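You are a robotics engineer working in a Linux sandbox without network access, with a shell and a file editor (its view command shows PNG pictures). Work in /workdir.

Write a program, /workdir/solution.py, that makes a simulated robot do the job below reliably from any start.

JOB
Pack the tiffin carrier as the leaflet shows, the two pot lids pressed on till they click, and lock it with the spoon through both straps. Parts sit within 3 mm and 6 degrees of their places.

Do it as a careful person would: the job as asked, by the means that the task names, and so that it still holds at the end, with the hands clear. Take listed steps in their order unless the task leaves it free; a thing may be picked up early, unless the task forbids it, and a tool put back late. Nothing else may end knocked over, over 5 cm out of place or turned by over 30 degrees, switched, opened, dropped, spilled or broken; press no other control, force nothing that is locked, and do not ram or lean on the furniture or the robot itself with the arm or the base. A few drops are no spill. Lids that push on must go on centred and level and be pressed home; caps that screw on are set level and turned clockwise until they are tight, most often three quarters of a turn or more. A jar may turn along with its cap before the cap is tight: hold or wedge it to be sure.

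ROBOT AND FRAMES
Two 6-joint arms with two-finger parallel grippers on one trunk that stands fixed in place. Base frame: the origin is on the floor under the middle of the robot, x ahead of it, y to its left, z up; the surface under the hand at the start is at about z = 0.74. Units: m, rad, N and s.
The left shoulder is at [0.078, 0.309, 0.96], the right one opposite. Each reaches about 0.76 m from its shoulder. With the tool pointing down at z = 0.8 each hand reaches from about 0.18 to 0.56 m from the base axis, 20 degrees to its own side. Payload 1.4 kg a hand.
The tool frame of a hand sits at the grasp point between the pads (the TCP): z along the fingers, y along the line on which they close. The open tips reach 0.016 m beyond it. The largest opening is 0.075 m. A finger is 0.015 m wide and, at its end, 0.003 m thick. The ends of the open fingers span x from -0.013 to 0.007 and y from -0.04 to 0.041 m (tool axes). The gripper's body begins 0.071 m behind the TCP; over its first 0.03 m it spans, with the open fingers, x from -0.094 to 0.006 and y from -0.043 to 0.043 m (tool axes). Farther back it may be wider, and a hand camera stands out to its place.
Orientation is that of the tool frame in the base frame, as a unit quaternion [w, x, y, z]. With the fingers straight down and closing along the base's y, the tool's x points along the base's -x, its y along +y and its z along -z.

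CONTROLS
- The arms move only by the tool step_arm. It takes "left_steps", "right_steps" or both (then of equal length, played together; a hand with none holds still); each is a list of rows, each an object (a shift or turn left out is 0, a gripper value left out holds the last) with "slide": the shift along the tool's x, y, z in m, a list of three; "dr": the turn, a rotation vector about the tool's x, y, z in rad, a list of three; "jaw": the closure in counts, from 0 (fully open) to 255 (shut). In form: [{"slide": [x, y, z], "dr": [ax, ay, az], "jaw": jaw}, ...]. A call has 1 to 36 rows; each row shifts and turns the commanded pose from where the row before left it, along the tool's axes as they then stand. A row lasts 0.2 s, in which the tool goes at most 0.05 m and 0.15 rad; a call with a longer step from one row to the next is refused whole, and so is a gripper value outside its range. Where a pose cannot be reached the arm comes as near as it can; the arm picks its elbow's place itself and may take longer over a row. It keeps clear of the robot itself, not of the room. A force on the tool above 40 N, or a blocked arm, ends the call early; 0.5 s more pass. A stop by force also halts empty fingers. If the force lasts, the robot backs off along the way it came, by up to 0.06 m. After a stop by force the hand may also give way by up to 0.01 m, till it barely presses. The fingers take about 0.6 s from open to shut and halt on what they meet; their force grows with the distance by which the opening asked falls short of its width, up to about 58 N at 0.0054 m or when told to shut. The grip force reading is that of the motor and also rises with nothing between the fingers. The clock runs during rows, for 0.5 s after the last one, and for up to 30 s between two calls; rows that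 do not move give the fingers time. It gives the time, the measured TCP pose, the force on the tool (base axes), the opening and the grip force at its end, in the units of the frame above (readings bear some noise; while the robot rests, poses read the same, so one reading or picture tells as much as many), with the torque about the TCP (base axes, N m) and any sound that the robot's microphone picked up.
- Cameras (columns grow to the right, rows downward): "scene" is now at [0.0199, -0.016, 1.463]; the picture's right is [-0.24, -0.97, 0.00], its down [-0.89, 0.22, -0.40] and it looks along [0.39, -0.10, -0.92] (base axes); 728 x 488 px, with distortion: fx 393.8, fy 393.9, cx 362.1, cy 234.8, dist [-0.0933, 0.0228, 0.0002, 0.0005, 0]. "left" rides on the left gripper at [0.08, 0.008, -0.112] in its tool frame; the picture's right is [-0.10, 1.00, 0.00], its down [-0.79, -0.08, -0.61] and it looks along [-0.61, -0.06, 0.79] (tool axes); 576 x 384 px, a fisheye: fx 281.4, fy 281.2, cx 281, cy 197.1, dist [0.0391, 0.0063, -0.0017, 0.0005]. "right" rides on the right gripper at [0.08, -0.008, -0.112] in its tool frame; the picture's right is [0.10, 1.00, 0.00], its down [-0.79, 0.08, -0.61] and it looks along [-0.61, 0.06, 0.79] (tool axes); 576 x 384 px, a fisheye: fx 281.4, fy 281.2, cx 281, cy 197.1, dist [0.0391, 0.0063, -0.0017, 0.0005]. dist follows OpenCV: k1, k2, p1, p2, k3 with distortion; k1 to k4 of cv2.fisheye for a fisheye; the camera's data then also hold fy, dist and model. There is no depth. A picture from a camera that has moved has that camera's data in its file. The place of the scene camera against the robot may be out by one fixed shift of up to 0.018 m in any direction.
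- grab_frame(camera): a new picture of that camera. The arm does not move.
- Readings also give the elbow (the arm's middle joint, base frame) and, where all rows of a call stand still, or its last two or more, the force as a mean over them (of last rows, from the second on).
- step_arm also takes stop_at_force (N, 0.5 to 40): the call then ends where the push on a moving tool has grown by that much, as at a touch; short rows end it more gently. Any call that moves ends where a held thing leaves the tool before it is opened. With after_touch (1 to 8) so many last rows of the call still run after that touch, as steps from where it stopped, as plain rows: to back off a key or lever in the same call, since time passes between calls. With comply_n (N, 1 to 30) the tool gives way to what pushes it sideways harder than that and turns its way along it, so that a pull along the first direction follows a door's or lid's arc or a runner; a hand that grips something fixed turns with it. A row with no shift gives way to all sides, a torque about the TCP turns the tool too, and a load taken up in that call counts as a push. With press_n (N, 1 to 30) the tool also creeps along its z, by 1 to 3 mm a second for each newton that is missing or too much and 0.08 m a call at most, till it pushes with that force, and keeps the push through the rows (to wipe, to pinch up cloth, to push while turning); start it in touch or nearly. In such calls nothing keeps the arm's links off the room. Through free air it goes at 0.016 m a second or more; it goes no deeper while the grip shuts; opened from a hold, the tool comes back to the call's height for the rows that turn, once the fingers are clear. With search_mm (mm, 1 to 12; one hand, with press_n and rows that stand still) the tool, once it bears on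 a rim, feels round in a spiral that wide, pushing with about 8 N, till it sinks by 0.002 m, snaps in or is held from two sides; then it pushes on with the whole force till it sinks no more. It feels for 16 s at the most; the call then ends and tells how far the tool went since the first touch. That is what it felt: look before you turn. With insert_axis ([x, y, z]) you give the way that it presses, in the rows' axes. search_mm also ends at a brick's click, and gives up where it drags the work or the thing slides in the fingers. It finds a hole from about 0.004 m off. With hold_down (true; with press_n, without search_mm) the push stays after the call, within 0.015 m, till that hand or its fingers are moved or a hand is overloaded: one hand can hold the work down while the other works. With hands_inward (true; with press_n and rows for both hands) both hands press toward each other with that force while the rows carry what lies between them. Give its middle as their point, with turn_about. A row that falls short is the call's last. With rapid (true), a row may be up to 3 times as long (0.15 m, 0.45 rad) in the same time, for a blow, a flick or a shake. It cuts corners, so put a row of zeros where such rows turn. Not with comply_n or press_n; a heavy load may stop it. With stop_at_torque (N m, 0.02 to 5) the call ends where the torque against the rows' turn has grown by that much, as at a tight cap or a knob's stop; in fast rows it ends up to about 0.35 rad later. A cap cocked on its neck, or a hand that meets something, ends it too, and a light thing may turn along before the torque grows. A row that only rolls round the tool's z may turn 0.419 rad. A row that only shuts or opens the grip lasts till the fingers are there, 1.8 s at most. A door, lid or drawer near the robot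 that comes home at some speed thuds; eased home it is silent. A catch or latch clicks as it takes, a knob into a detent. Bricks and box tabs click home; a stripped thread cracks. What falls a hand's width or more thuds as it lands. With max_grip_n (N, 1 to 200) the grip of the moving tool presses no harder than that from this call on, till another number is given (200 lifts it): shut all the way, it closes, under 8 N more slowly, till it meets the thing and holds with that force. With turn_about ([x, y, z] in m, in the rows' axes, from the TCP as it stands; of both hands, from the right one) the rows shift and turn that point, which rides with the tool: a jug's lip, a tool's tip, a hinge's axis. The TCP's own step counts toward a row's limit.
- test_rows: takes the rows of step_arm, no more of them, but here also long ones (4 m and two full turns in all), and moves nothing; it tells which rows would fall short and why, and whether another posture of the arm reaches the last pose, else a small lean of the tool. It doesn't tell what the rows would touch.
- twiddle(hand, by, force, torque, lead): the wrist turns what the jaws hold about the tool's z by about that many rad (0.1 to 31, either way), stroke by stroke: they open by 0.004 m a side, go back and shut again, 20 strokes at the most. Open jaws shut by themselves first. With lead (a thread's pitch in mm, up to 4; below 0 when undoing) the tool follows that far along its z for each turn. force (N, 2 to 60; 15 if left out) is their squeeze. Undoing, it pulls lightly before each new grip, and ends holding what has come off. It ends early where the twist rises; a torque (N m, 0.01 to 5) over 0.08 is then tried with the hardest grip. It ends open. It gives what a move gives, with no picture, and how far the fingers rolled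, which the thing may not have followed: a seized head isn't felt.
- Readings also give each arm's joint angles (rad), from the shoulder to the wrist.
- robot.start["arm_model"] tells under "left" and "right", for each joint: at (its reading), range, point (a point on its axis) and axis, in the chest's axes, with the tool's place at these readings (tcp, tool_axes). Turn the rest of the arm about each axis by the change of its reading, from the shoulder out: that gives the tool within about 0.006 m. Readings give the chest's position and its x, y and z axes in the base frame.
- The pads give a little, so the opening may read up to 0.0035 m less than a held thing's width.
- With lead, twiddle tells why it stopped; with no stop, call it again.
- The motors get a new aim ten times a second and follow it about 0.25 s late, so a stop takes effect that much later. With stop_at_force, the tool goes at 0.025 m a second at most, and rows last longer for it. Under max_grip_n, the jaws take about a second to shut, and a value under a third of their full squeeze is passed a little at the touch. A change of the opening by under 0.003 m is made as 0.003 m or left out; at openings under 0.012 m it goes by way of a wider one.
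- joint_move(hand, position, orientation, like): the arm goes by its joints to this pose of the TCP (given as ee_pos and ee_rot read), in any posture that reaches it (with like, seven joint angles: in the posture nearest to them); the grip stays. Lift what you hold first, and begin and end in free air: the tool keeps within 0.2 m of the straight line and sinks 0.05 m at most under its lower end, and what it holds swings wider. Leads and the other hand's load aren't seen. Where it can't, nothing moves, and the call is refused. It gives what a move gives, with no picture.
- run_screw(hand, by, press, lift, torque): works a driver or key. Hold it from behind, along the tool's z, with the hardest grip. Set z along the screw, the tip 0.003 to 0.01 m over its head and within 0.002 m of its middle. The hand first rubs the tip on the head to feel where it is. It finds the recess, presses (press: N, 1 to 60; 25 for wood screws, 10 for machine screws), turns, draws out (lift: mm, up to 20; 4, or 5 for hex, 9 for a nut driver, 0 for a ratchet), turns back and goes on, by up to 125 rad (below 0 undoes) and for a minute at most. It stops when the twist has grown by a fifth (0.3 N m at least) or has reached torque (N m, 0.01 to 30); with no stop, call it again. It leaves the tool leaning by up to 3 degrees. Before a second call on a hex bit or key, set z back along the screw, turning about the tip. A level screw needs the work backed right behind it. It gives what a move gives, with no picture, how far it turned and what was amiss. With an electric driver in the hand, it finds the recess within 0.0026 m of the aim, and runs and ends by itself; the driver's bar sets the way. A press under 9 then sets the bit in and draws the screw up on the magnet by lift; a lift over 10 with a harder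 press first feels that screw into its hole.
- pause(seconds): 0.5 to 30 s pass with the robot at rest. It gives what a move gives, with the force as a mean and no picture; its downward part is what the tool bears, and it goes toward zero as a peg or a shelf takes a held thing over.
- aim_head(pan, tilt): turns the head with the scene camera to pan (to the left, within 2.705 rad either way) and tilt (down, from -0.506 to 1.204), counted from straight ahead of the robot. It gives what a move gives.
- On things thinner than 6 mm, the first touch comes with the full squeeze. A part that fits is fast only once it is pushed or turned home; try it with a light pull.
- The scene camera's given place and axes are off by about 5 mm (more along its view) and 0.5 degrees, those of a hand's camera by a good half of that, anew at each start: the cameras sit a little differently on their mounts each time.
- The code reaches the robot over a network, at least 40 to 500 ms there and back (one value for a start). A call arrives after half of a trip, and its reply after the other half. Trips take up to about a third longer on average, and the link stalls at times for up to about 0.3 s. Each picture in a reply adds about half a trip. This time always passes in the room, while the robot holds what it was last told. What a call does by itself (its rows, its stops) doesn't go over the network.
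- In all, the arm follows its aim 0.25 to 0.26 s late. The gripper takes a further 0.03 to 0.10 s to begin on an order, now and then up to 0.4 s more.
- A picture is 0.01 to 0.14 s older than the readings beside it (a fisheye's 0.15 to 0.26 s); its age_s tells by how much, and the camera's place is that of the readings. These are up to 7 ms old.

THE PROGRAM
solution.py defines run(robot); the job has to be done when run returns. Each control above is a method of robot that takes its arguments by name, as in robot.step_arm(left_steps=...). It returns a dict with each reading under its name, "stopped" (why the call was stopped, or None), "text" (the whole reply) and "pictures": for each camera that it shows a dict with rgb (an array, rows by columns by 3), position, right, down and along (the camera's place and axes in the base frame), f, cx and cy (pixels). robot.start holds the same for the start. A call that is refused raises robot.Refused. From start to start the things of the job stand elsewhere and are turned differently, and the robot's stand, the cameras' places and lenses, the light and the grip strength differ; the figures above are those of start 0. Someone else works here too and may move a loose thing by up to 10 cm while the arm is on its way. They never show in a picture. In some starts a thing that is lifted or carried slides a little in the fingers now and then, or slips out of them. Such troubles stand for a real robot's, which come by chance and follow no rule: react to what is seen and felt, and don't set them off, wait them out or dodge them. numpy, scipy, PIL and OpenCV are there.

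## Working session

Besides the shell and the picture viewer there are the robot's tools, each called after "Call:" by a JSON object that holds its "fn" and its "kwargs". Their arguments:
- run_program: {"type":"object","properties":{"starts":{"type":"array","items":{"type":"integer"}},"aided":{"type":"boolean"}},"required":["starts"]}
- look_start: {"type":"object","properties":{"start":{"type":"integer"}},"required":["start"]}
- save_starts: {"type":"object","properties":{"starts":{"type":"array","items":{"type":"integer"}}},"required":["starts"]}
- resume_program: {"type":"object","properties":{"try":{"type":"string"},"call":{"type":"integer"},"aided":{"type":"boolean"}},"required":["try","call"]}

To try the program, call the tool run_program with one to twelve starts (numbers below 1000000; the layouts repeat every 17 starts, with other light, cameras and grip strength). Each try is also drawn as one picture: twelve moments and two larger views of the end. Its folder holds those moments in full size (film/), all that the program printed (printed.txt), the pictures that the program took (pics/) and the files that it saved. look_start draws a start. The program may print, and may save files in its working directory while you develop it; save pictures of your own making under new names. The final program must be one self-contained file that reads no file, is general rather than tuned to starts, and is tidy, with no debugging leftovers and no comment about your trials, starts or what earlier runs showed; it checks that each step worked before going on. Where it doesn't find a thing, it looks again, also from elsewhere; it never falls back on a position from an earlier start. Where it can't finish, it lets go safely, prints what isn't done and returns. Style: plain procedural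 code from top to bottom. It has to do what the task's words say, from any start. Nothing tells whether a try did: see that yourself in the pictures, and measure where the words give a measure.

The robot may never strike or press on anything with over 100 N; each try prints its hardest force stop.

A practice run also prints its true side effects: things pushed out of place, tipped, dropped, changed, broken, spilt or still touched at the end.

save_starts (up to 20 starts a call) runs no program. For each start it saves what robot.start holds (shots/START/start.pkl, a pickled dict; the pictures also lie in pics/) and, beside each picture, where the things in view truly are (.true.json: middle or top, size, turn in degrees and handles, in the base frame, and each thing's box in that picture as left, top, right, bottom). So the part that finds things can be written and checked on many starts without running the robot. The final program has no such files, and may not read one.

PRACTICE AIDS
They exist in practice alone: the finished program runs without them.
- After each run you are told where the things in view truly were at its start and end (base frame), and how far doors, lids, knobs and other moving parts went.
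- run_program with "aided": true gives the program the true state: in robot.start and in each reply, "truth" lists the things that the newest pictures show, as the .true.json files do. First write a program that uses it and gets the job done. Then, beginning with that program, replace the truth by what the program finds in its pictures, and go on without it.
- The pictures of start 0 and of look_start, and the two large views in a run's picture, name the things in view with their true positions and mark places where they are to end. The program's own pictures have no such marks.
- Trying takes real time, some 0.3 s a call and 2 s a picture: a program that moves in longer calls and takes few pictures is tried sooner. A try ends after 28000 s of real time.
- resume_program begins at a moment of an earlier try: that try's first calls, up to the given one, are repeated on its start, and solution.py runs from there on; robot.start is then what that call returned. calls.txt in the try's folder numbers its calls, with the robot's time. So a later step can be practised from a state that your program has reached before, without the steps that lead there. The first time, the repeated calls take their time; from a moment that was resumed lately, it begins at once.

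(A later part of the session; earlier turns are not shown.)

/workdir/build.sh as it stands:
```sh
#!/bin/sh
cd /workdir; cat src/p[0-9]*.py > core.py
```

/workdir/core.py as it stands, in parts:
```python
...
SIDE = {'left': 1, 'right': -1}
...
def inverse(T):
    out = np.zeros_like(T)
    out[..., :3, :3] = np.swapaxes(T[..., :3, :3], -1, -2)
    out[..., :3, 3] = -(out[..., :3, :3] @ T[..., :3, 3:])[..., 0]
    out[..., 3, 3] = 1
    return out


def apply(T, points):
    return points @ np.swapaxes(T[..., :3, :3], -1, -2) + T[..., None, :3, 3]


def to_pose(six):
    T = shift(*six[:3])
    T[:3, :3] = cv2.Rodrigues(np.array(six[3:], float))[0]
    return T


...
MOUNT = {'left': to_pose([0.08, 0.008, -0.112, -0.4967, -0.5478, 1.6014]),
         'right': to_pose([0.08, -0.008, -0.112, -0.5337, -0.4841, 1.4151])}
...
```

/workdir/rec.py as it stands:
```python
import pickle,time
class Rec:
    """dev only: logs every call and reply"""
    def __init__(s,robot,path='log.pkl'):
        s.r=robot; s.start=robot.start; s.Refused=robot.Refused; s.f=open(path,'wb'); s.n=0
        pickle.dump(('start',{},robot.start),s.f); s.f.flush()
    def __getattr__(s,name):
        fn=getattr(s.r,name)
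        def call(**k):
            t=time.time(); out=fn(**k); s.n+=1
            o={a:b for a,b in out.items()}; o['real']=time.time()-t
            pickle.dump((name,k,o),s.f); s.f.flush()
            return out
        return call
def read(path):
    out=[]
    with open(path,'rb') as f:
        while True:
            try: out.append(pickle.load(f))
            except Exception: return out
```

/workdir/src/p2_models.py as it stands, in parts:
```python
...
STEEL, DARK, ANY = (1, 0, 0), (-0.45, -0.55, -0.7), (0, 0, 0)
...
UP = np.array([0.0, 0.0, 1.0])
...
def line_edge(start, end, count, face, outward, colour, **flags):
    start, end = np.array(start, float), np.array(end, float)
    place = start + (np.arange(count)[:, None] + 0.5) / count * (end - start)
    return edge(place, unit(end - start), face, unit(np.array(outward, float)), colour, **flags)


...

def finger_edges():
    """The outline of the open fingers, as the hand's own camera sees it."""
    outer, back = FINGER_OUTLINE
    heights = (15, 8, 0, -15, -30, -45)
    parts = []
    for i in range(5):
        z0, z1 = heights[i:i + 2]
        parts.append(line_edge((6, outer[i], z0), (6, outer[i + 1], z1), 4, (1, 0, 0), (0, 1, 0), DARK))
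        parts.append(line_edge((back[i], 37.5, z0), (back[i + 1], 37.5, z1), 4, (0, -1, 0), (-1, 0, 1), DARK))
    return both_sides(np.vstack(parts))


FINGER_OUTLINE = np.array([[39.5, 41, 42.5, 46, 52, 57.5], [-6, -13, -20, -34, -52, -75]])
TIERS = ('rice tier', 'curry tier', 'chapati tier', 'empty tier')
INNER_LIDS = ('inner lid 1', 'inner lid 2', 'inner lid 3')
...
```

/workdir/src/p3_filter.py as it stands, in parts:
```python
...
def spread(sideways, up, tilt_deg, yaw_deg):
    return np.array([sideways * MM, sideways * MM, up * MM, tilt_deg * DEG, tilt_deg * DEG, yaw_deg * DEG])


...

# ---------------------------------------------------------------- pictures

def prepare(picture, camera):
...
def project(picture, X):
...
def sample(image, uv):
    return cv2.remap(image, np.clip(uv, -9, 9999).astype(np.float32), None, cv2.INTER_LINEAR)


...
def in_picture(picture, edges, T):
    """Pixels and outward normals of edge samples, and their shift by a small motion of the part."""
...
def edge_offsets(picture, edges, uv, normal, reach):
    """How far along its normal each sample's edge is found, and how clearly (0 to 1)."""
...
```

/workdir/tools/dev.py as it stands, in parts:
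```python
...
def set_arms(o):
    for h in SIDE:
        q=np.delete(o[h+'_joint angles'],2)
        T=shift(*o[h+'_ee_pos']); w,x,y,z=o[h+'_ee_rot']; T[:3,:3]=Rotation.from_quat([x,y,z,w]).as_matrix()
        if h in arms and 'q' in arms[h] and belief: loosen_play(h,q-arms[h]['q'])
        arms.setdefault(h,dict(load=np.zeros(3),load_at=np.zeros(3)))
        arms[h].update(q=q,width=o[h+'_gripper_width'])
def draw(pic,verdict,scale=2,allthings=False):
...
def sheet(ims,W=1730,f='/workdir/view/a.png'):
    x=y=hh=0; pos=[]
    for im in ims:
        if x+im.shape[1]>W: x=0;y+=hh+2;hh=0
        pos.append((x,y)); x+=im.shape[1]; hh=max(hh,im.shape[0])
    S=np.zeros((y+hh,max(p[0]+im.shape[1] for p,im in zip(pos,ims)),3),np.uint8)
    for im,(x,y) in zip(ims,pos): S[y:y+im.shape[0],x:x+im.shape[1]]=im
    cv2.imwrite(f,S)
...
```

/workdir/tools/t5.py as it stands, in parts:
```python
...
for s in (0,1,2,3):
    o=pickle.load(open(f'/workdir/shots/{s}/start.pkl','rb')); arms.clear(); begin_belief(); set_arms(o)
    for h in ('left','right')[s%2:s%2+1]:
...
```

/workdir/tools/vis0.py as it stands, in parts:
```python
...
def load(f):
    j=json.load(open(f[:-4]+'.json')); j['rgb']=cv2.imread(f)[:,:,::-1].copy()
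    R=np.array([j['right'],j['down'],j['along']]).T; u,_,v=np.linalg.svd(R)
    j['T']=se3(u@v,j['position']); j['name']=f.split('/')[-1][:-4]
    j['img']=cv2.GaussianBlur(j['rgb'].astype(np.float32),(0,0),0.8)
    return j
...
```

View /workdir/view/a.png

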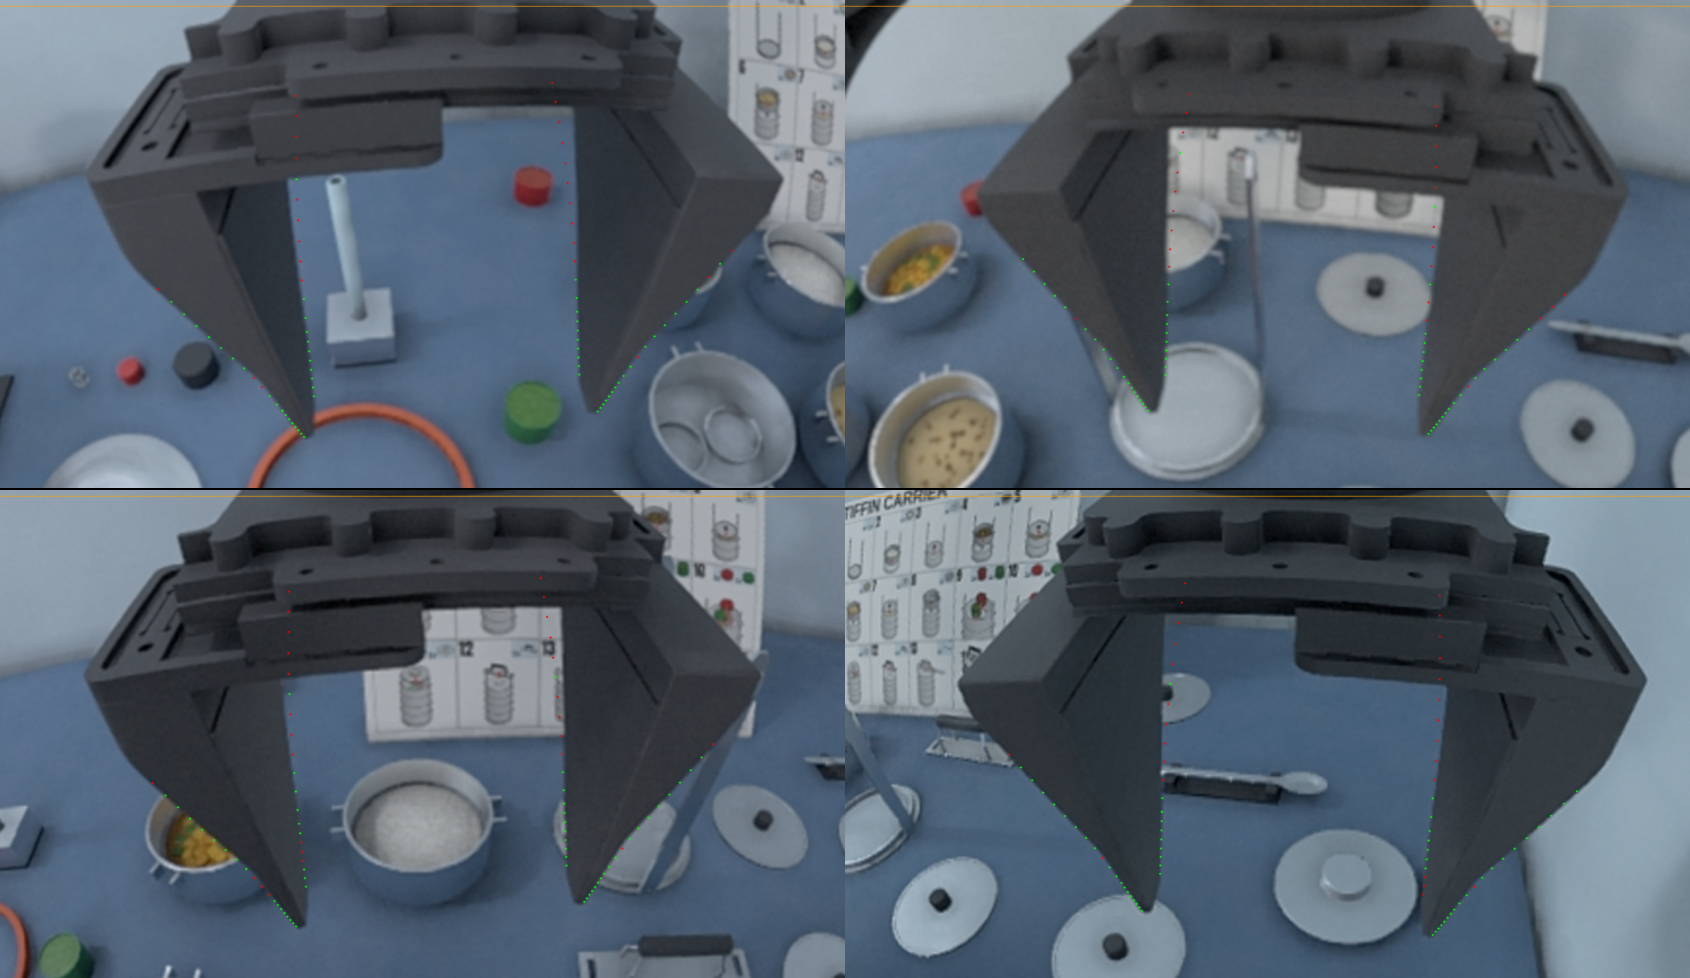

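```bash
cd /workdir; python - <<'EOF'
s=open('src/p2_models.py').read()
a=s.index("def finger_edges"); b=s.index("TIERS = (")
s=s[:a]+'''def finger_edges(hand):
    """The outline of the open fingers, as the hand's own camera sees it."""
    outer_path = [(6, 15), (6, 8), (6, 0), (6, -15), (6, -30), (6, -45), (6, -55)]
    inner_path = [(-6, 15), (-13, 8), (-20, 0), (-34, -15), (-48, -26)]
    parts = []
    for side, (outer, inner, tip) in zip((SIDE[hand], -SIDE[hand]), FINGER_OUTLINE):
        for path, ys, outward in ((outer_path, outer, side), (inner_path, inner, -side)):
            corners = [(x, side * y, z) for (x, z), y in zip(path, ys)]
            parts += [line_edge(a, b, 4, (1, 0, 0), (0, outward, 0), DARK) for a, b in zip(corners, corners[1:])]
        parts.append(line_edge((4, side * 38.3, tip), (2, side * 37.5, tip), 2, (1, 0, 0), UP, DARK))
    return np.vstack(parts)


FINGER_OUTLINE = [((39.5, 41, 42.5, 46, 52, 57.5, 60), (37.5, 37.5, 37.5, 37.5, 38), 16),
                  ((39.5, 41, 42.5, 46, 52, 57.5, 60), (37.5, 37.5, 37.5, 37.5, 38), 16)]
'''+s[b:]
open('src/p2_models.py','w').write(s)
s=open('src/p3_filter.py').read()
s=s.replace("finger_edges()","finger_edges(hand)")
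open('src/p3_filter.py','w').write(s)
EOF
sh build.sh; cd tools; cat > t6.py <<'EOF'
from dev import *
P=[]
for s in range(51):
    o=pickle.load(open(f'/workdir/shots/{s}/start.pkl','rb'))
    for h in SIDE:
        p=prepare(o['pictures'][h],h); del p['rgb']; P.append([p,h,np.zeros(6),o[h+'_gripper_width']])
print(np.unique([p[3] for p in P]))
def setv(v): C.FINGER_OUTLINE=[(v[i:i+7],v[i+7:i+12],v[i+12]) for i in (0,13)]
v=np.concatenate([np.r_[a,b,c] for a,b,c in FINGER_OUTLINE]).astype(float)
S=np.diag(spread(2,2,0.25,0.25)**-2)
for it,reach in enumerate((8,7,5,4,3,3,2,2,2,2)):
    H=np.eye(26)/25; b=np.zeros(26); keep=[]; setv(v); E={h:finger_edges(h) for h in SIDE}; dE={h:[] for h in SIDE}; res=[]
    for i in range(26):
        w=v.copy(); w[i]+=0.1; setv(w)
        for h in SIDE: dE[h].append((finger_edges(h)[:,:3]-E[h][:,:3])/0.1)
    for rec in P:
        p,h,m,_=rec; T=to_pose(m)@inverse(MOUNT[h]); uv,nm,J,_=in_picture(p,E[h],T); off,cl=edge_offsets(p,E[h],uv,nm,reach)
        G=np.stack([((d@T[:3,:3].T)*J[:,:3]).sum(1) for d in dE[h]],1); w=cl/(1+(off/(0.5*reach))**2)**2/0.3**2
        J=np.c_[J,np.ones(len(J))]; S7=np.eye(7)/0.2**2; S7[:6,:6]=S
        A=np.linalg.inv(J.T@(J*w[:,None])+S7); c=J.T@(w*off)-S7@np.r_[m,0]; B=J.T@(G*w[:,None])
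        H+=G.T@(G*w[:,None])-B.T@A@B; b+=G.T@(w*off)-B.T@A@c; keep.append((A,c,B)); res.append(np.where(cl>0.5,off,np.nan))
    d=np.linalg.solve(H,b); v+=d
    for rec,(A,c,B) in zip(P,keep): rec[2]=rec[2]+(A@(c-B@d))[:6]
print(v[:13].round(1).tolist(),v[13:].round(1).tolist()); print(np.sqrt(np.diag(np.linalg.inv(H))))
M=np.array([r[2] for r in P])*1e3; print(M[0::2].mean(0),M[1::2].mean(0),M.std(0),np.abs(M).max(0)); print(np.nanmedian(res,0)); print(np.nanmedian(np.abs(res),0))
EOF
python t6.py
```

```text
[0.07 0.07 0.08]
[34.3, 39.4, 40.8, 43.4, 49.5, 56.1, 59.4, 37.5, 37.5, 37.6, 38.6, 40.1, 13.7] [29.6, 38.6, 40.0, 42.6, 48.7, 55.0, 59.2, 37.4, 37.3, 37.3, 38.3, 40.1, 13.9]
[0.24 0.2  0.2  0.2  0.2  0.2  0.2  0.2  0.2  0.2  0.2  0.2  0.42 0.32 0.21 0.21 0.21 0.21 0.21 0.21 0.2  0.2  0.2  0.2  0.2  0.34]
[-0.29 -2.23 -1.82  3.09 -1.11 -0.3 ] [ 0.46 -2.47 -1.4   2.37 -0.5  -2.16] [1.29 1.6  3.21 3.83 4.13 4.41] [ 3.21  6.2  10.03 17.56 15.69 20.58]
[-0.06 -0.13 -0.48  0.38 -0.03 -0.04  0.02  0.02  0.03  0.05  0.12  0.17 -0.06 -0.01  0.01  0.11  0.12  0.04 -0.05 -0.17 -0.01  0.33  0.38 -0.28 -0.05  0.15  0.06  0.02
  0.07 -0.01  0.04  0.06  0.04  0.08  0.07  0.03  0.02  0.02  0.04  0.04 -0.16  0.2  -0.33 -1.01 -0.65  0.69  0.01 -0.01  0.02  0.02  0.04  0.06  0.11  0.15 -0.07 -0.01
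 -0.    0.06  0.08  0.07  0.07  0.03 -0.    0.04  0.06  0.04 -0.08  0.16  0.06  0.02 -0.    0.04  0.03  0.05  0.04  0.04  0.07  0.04  0.02  0.03  0.05  0.04 -0.29  0.36]
[0.91 1.23 0.51 0.4  0.1  0.12 0.14 0.13 0.13 0.12 0.16 0.23 0.1  0.16 0.19 0.19 0.16 0.17 0.12 0.21 0.12 0.33 0.39 0.3  0.14 0.18 0.19 0.12 0.19 0.12 0.17 0.13 0.15
 0.18 0.17 0.18 0.1  0.15 0.12 0.17 0.19 0.26 1.14 1.21 0.65 0.7  0.14 0.13 0.16 0.14 0.13 0.12 0.13 0.17 0.19 0.11 0.15 0.14 0.14 0.14 0.14 0.13 0.13 0.12 0.15 0.12
 0.19 0.21 0.16 0.12 0.11 0.15 0.13 0.15 0.14 0.16 0.17 0.17 0.15 0.13 0.14 0.16 0.31 0.37]
```

```bash
cd /workdir/tools; cat >> t6.py <<'EOF'
m0=M.mean(0)*1e-3; ims=[]
for sel in (0,1):
  for plane in ('x','y+','y-'):
    acc=[]
    for p,h,m,_ in P[sel::2]:
        T=to_pose(m-m0)@inverse(MOUNT[h])
        if plane=='x': U,V=np.meshgrid(np.arange(-70,70,1/6),np.arange(-60,25,1/6)); X=np.stack([0*U+7,U,V],-1)
        else: U,V=np.meshgrid(np.arange(-55,15,1/6),np.arange(-60,25,1/6)); X=np.stack([U,0*U+(37.5 if plane=='y+' else -37.5),V],-1)
        g=sample(p['image'][:,:,2].copy(),project(p,apply(T,X*MM))); acc.append(g/np.median(g))
    im=np.median(acc,0); im=cv2.cvtColor((255*(im/im.max())**0.6).astype(np.uint8),cv2.COLOR_GRAY2BGR)
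    im[(np.abs(V-np.round(V/10)*10)<0.05)&(np.abs(U-np.round(U))<0.05)]=(0,255,255); im[(np.abs(U-np.round(U/10)*10)<0.05)&(np.abs(V-np.round(V))<0.05)]=(0,255,255); im[np.abs(V)<0.05]=(0,0,255); im[np.abs(U)<0.05]=(0,0,255)
    ims.append(im)
sheet(ims)
pickle.dump([(r[1],r[2]-m0) for r in P],open('/workdir/view/mounts.pkl','wb'))
EOF
python t6.py >/dev/null
```

```text
(no output)
```

View /workdir/view/a.png

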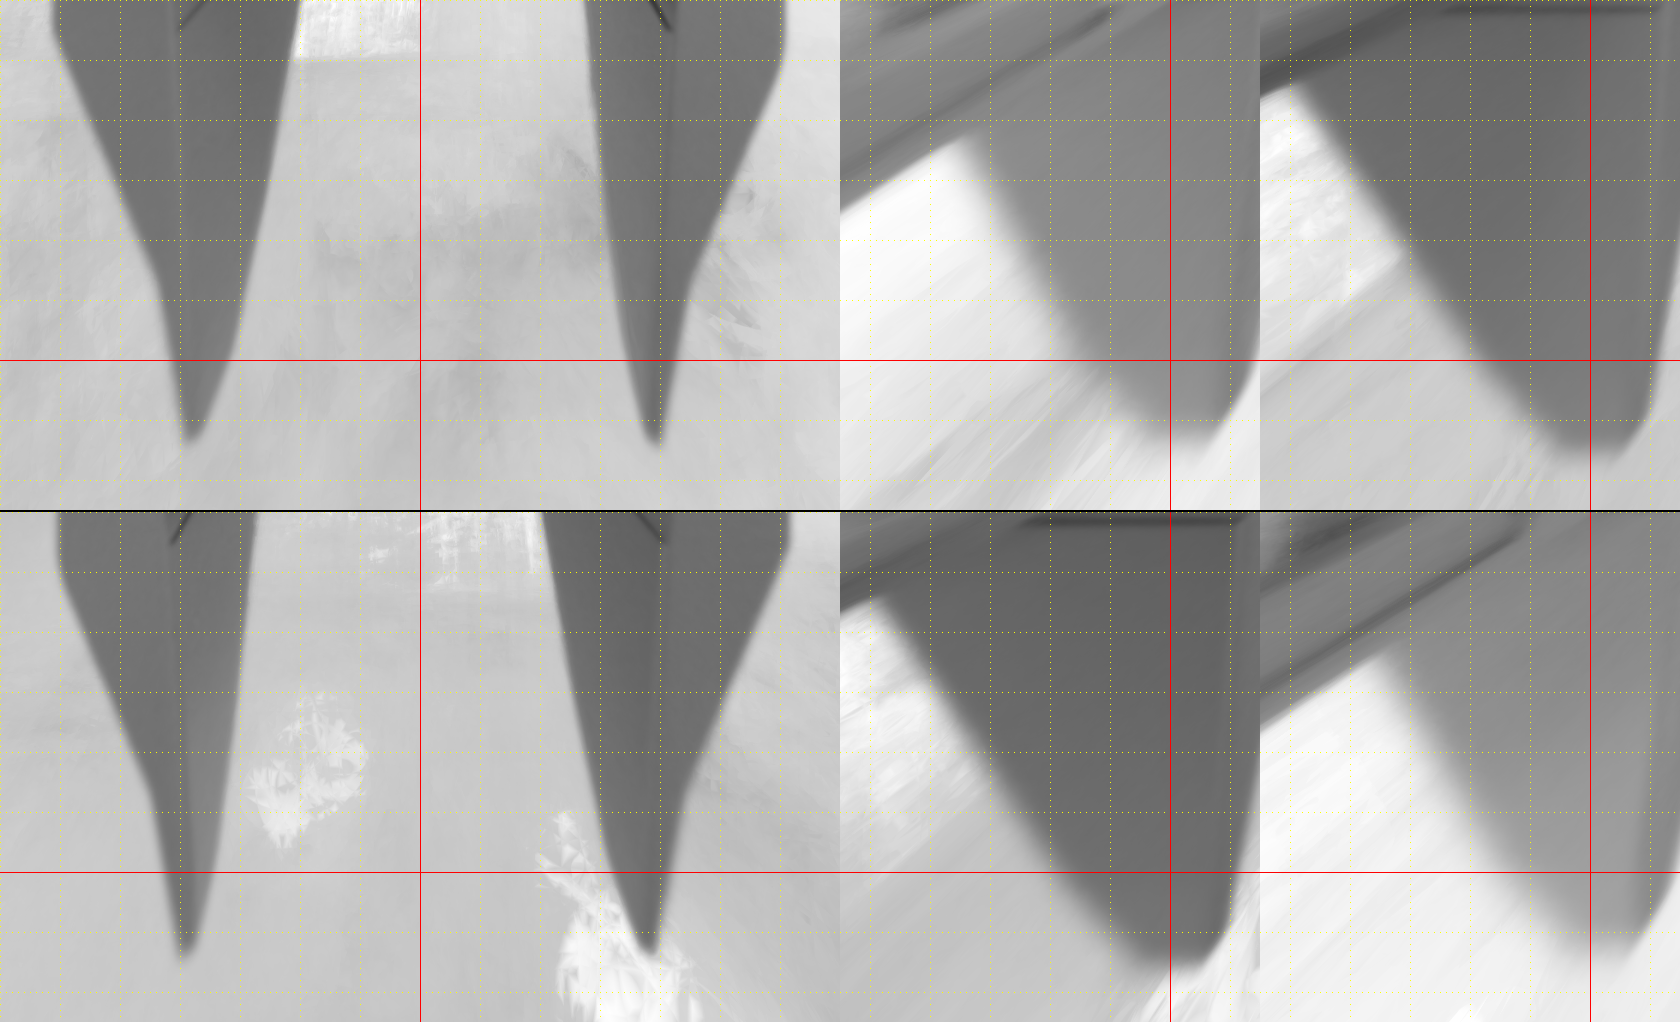

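```bash
cd /workdir; python - <<'EOF'
s=open('src/p2_models.py').read()
a=s.index("def finger_edges"); b=s.index("TIERS = (")
s=s[:a]+'''def finger_edges(hand):
    """The outline of the open fingers, as the hand's own camera sees it."""
    outer_path = [(7, 11), (7, -11), (7, -16), (7, -34), (7, -51), (7, -54), (7, -60)]
    inner_path = [(-9, 12), (-14, 7), (-20, 0), (-34, -15), (-48, -26)]
    parts = []
    for side, (outer, inner, tip) in zip((SIDE[hand], -SIDE[hand]), FINGER_OUTLINE):
        for path, ys, outward in ((outer_path, outer, side), (inner_path, inner, -side)):
            corners = [np.array((x, side * y, z)) for (x, z), y in zip(path, ys)]
            parts += [line_edge(a, b, int(abs(a[2] - b[2]) / 3), (1, 0, 0), (0, outward, 0), DARK)
                      for a, b in zip(corners, corners[1:])]
        parts.append(line_edge((5, side * 39, tip), (5, side * 37.5, tip), 2, (1, 0, 0), UP, DARK))
    return np.vstack(parts)


FINGER_OUTLINE = [((40, 43.3, 45, 53, 60.5, 61, 61), (37.5, 37.5, 37.6, 38.6, 40), 15.5),
                  ((40, 43.3, 45, 53, 60.5, 61, 61), (37.5, 37.5, 37.6, 38.6, 40), 15.5)]
'''+s[b:]
open('src/p2_models.py','w').write(s)
s=open('tools/t6.py').read()
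s=s[:s.index("m0=M.mean")].replace("enumerate((8,7,5,4,3,3,2,2,2,2))","enumerate((5,4,3,3,2,2,2,2))").replace("def setv","for r,m in zip(P,pickle.load(open('/workdir/view/mounts.pkl','rb'))): r[2]=m[1]\ndef setv")
open('tools/t6.py','w').write(s)
EOF
sh build.sh; cd tools; python t6.py
```

```text
[0.07 0.07 0.08]
[40.4, 44.2, 45.7, 53.4, 60.2, 60.3, 60.4, 37.9, 38.0, 38.0, 39.0, 40.4, 16.3] [40.3, 44.2, 45.8, 53.4, 60.5, 62.0, 62.2, 38.1, 38.1, 38.2, 39.3, 41.1, 16.3]
[0.23 0.22 0.24 0.24 0.23 0.23 0.23 0.21 0.21 0.21 0.21 0.21 0.18 0.24 0.24 0.26 0.26 0.26 0.25 0.25 0.22 0.22 0.22 0.22 0.22 0.18]
[ 0.22 -0.05 -0.11 -0.58 -2.14 -2.85] [ 0.24 -0.21  0.25  0.21 -1.34  0.64] [1.35 1.6  3.53 2.86 2.91 3.03] [ 3.26  3.8  11.17  7.2   9.92  7.69]
[ 0.    0.01 -0.01  0.01  0.02  0.04  0.04 -0.21  0.07  0.04 -0.02 -0.03 -0.06 -0.06 -0.    0.    0.09  0.16 -0.07 -0.15  0.15 -0.02  0.   -0.02  0.05 -0.03  0.02 -0.
 -0.01  0.    0.01 -0.01  0.    0.12 -0.1  -0.01  0.03  0.03 -0.    0.02  0.05  0.05 -0.18  0.07  0.03  0.05  0.   -0.02 -0.02 -0.01  0.01  0.02  0.03  0.05 -0.14  0.08
 -0.02 -0.01 -0.02  0.07 -0.01 -0.02  0.02 -0.03  0.    0.    0.01  0.01  0.14 -0.11]
[0.1  0.11 0.09 0.09 0.1  0.09 0.12 0.21 0.11 0.1  0.1  0.09 0.1  0.1  0.11 0.1  0.12 0.18 0.09 0.15 0.19 0.1  0.14 0.14 0.13 0.1  0.1  0.11 0.1  0.1  0.11 0.08 0.15
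 0.13 0.13 0.1  0.1  0.11 0.11 0.09 0.1  0.1  0.19 0.11 0.14 0.14 0.13 0.12 0.1  0.11 0.1  0.14 0.09 0.12 0.19 0.13 0.14 0.09 0.11 0.13 0.12 0.12 0.14 0.15 0.14 0.1
 0.14 0.14 0.18 0.24]
```

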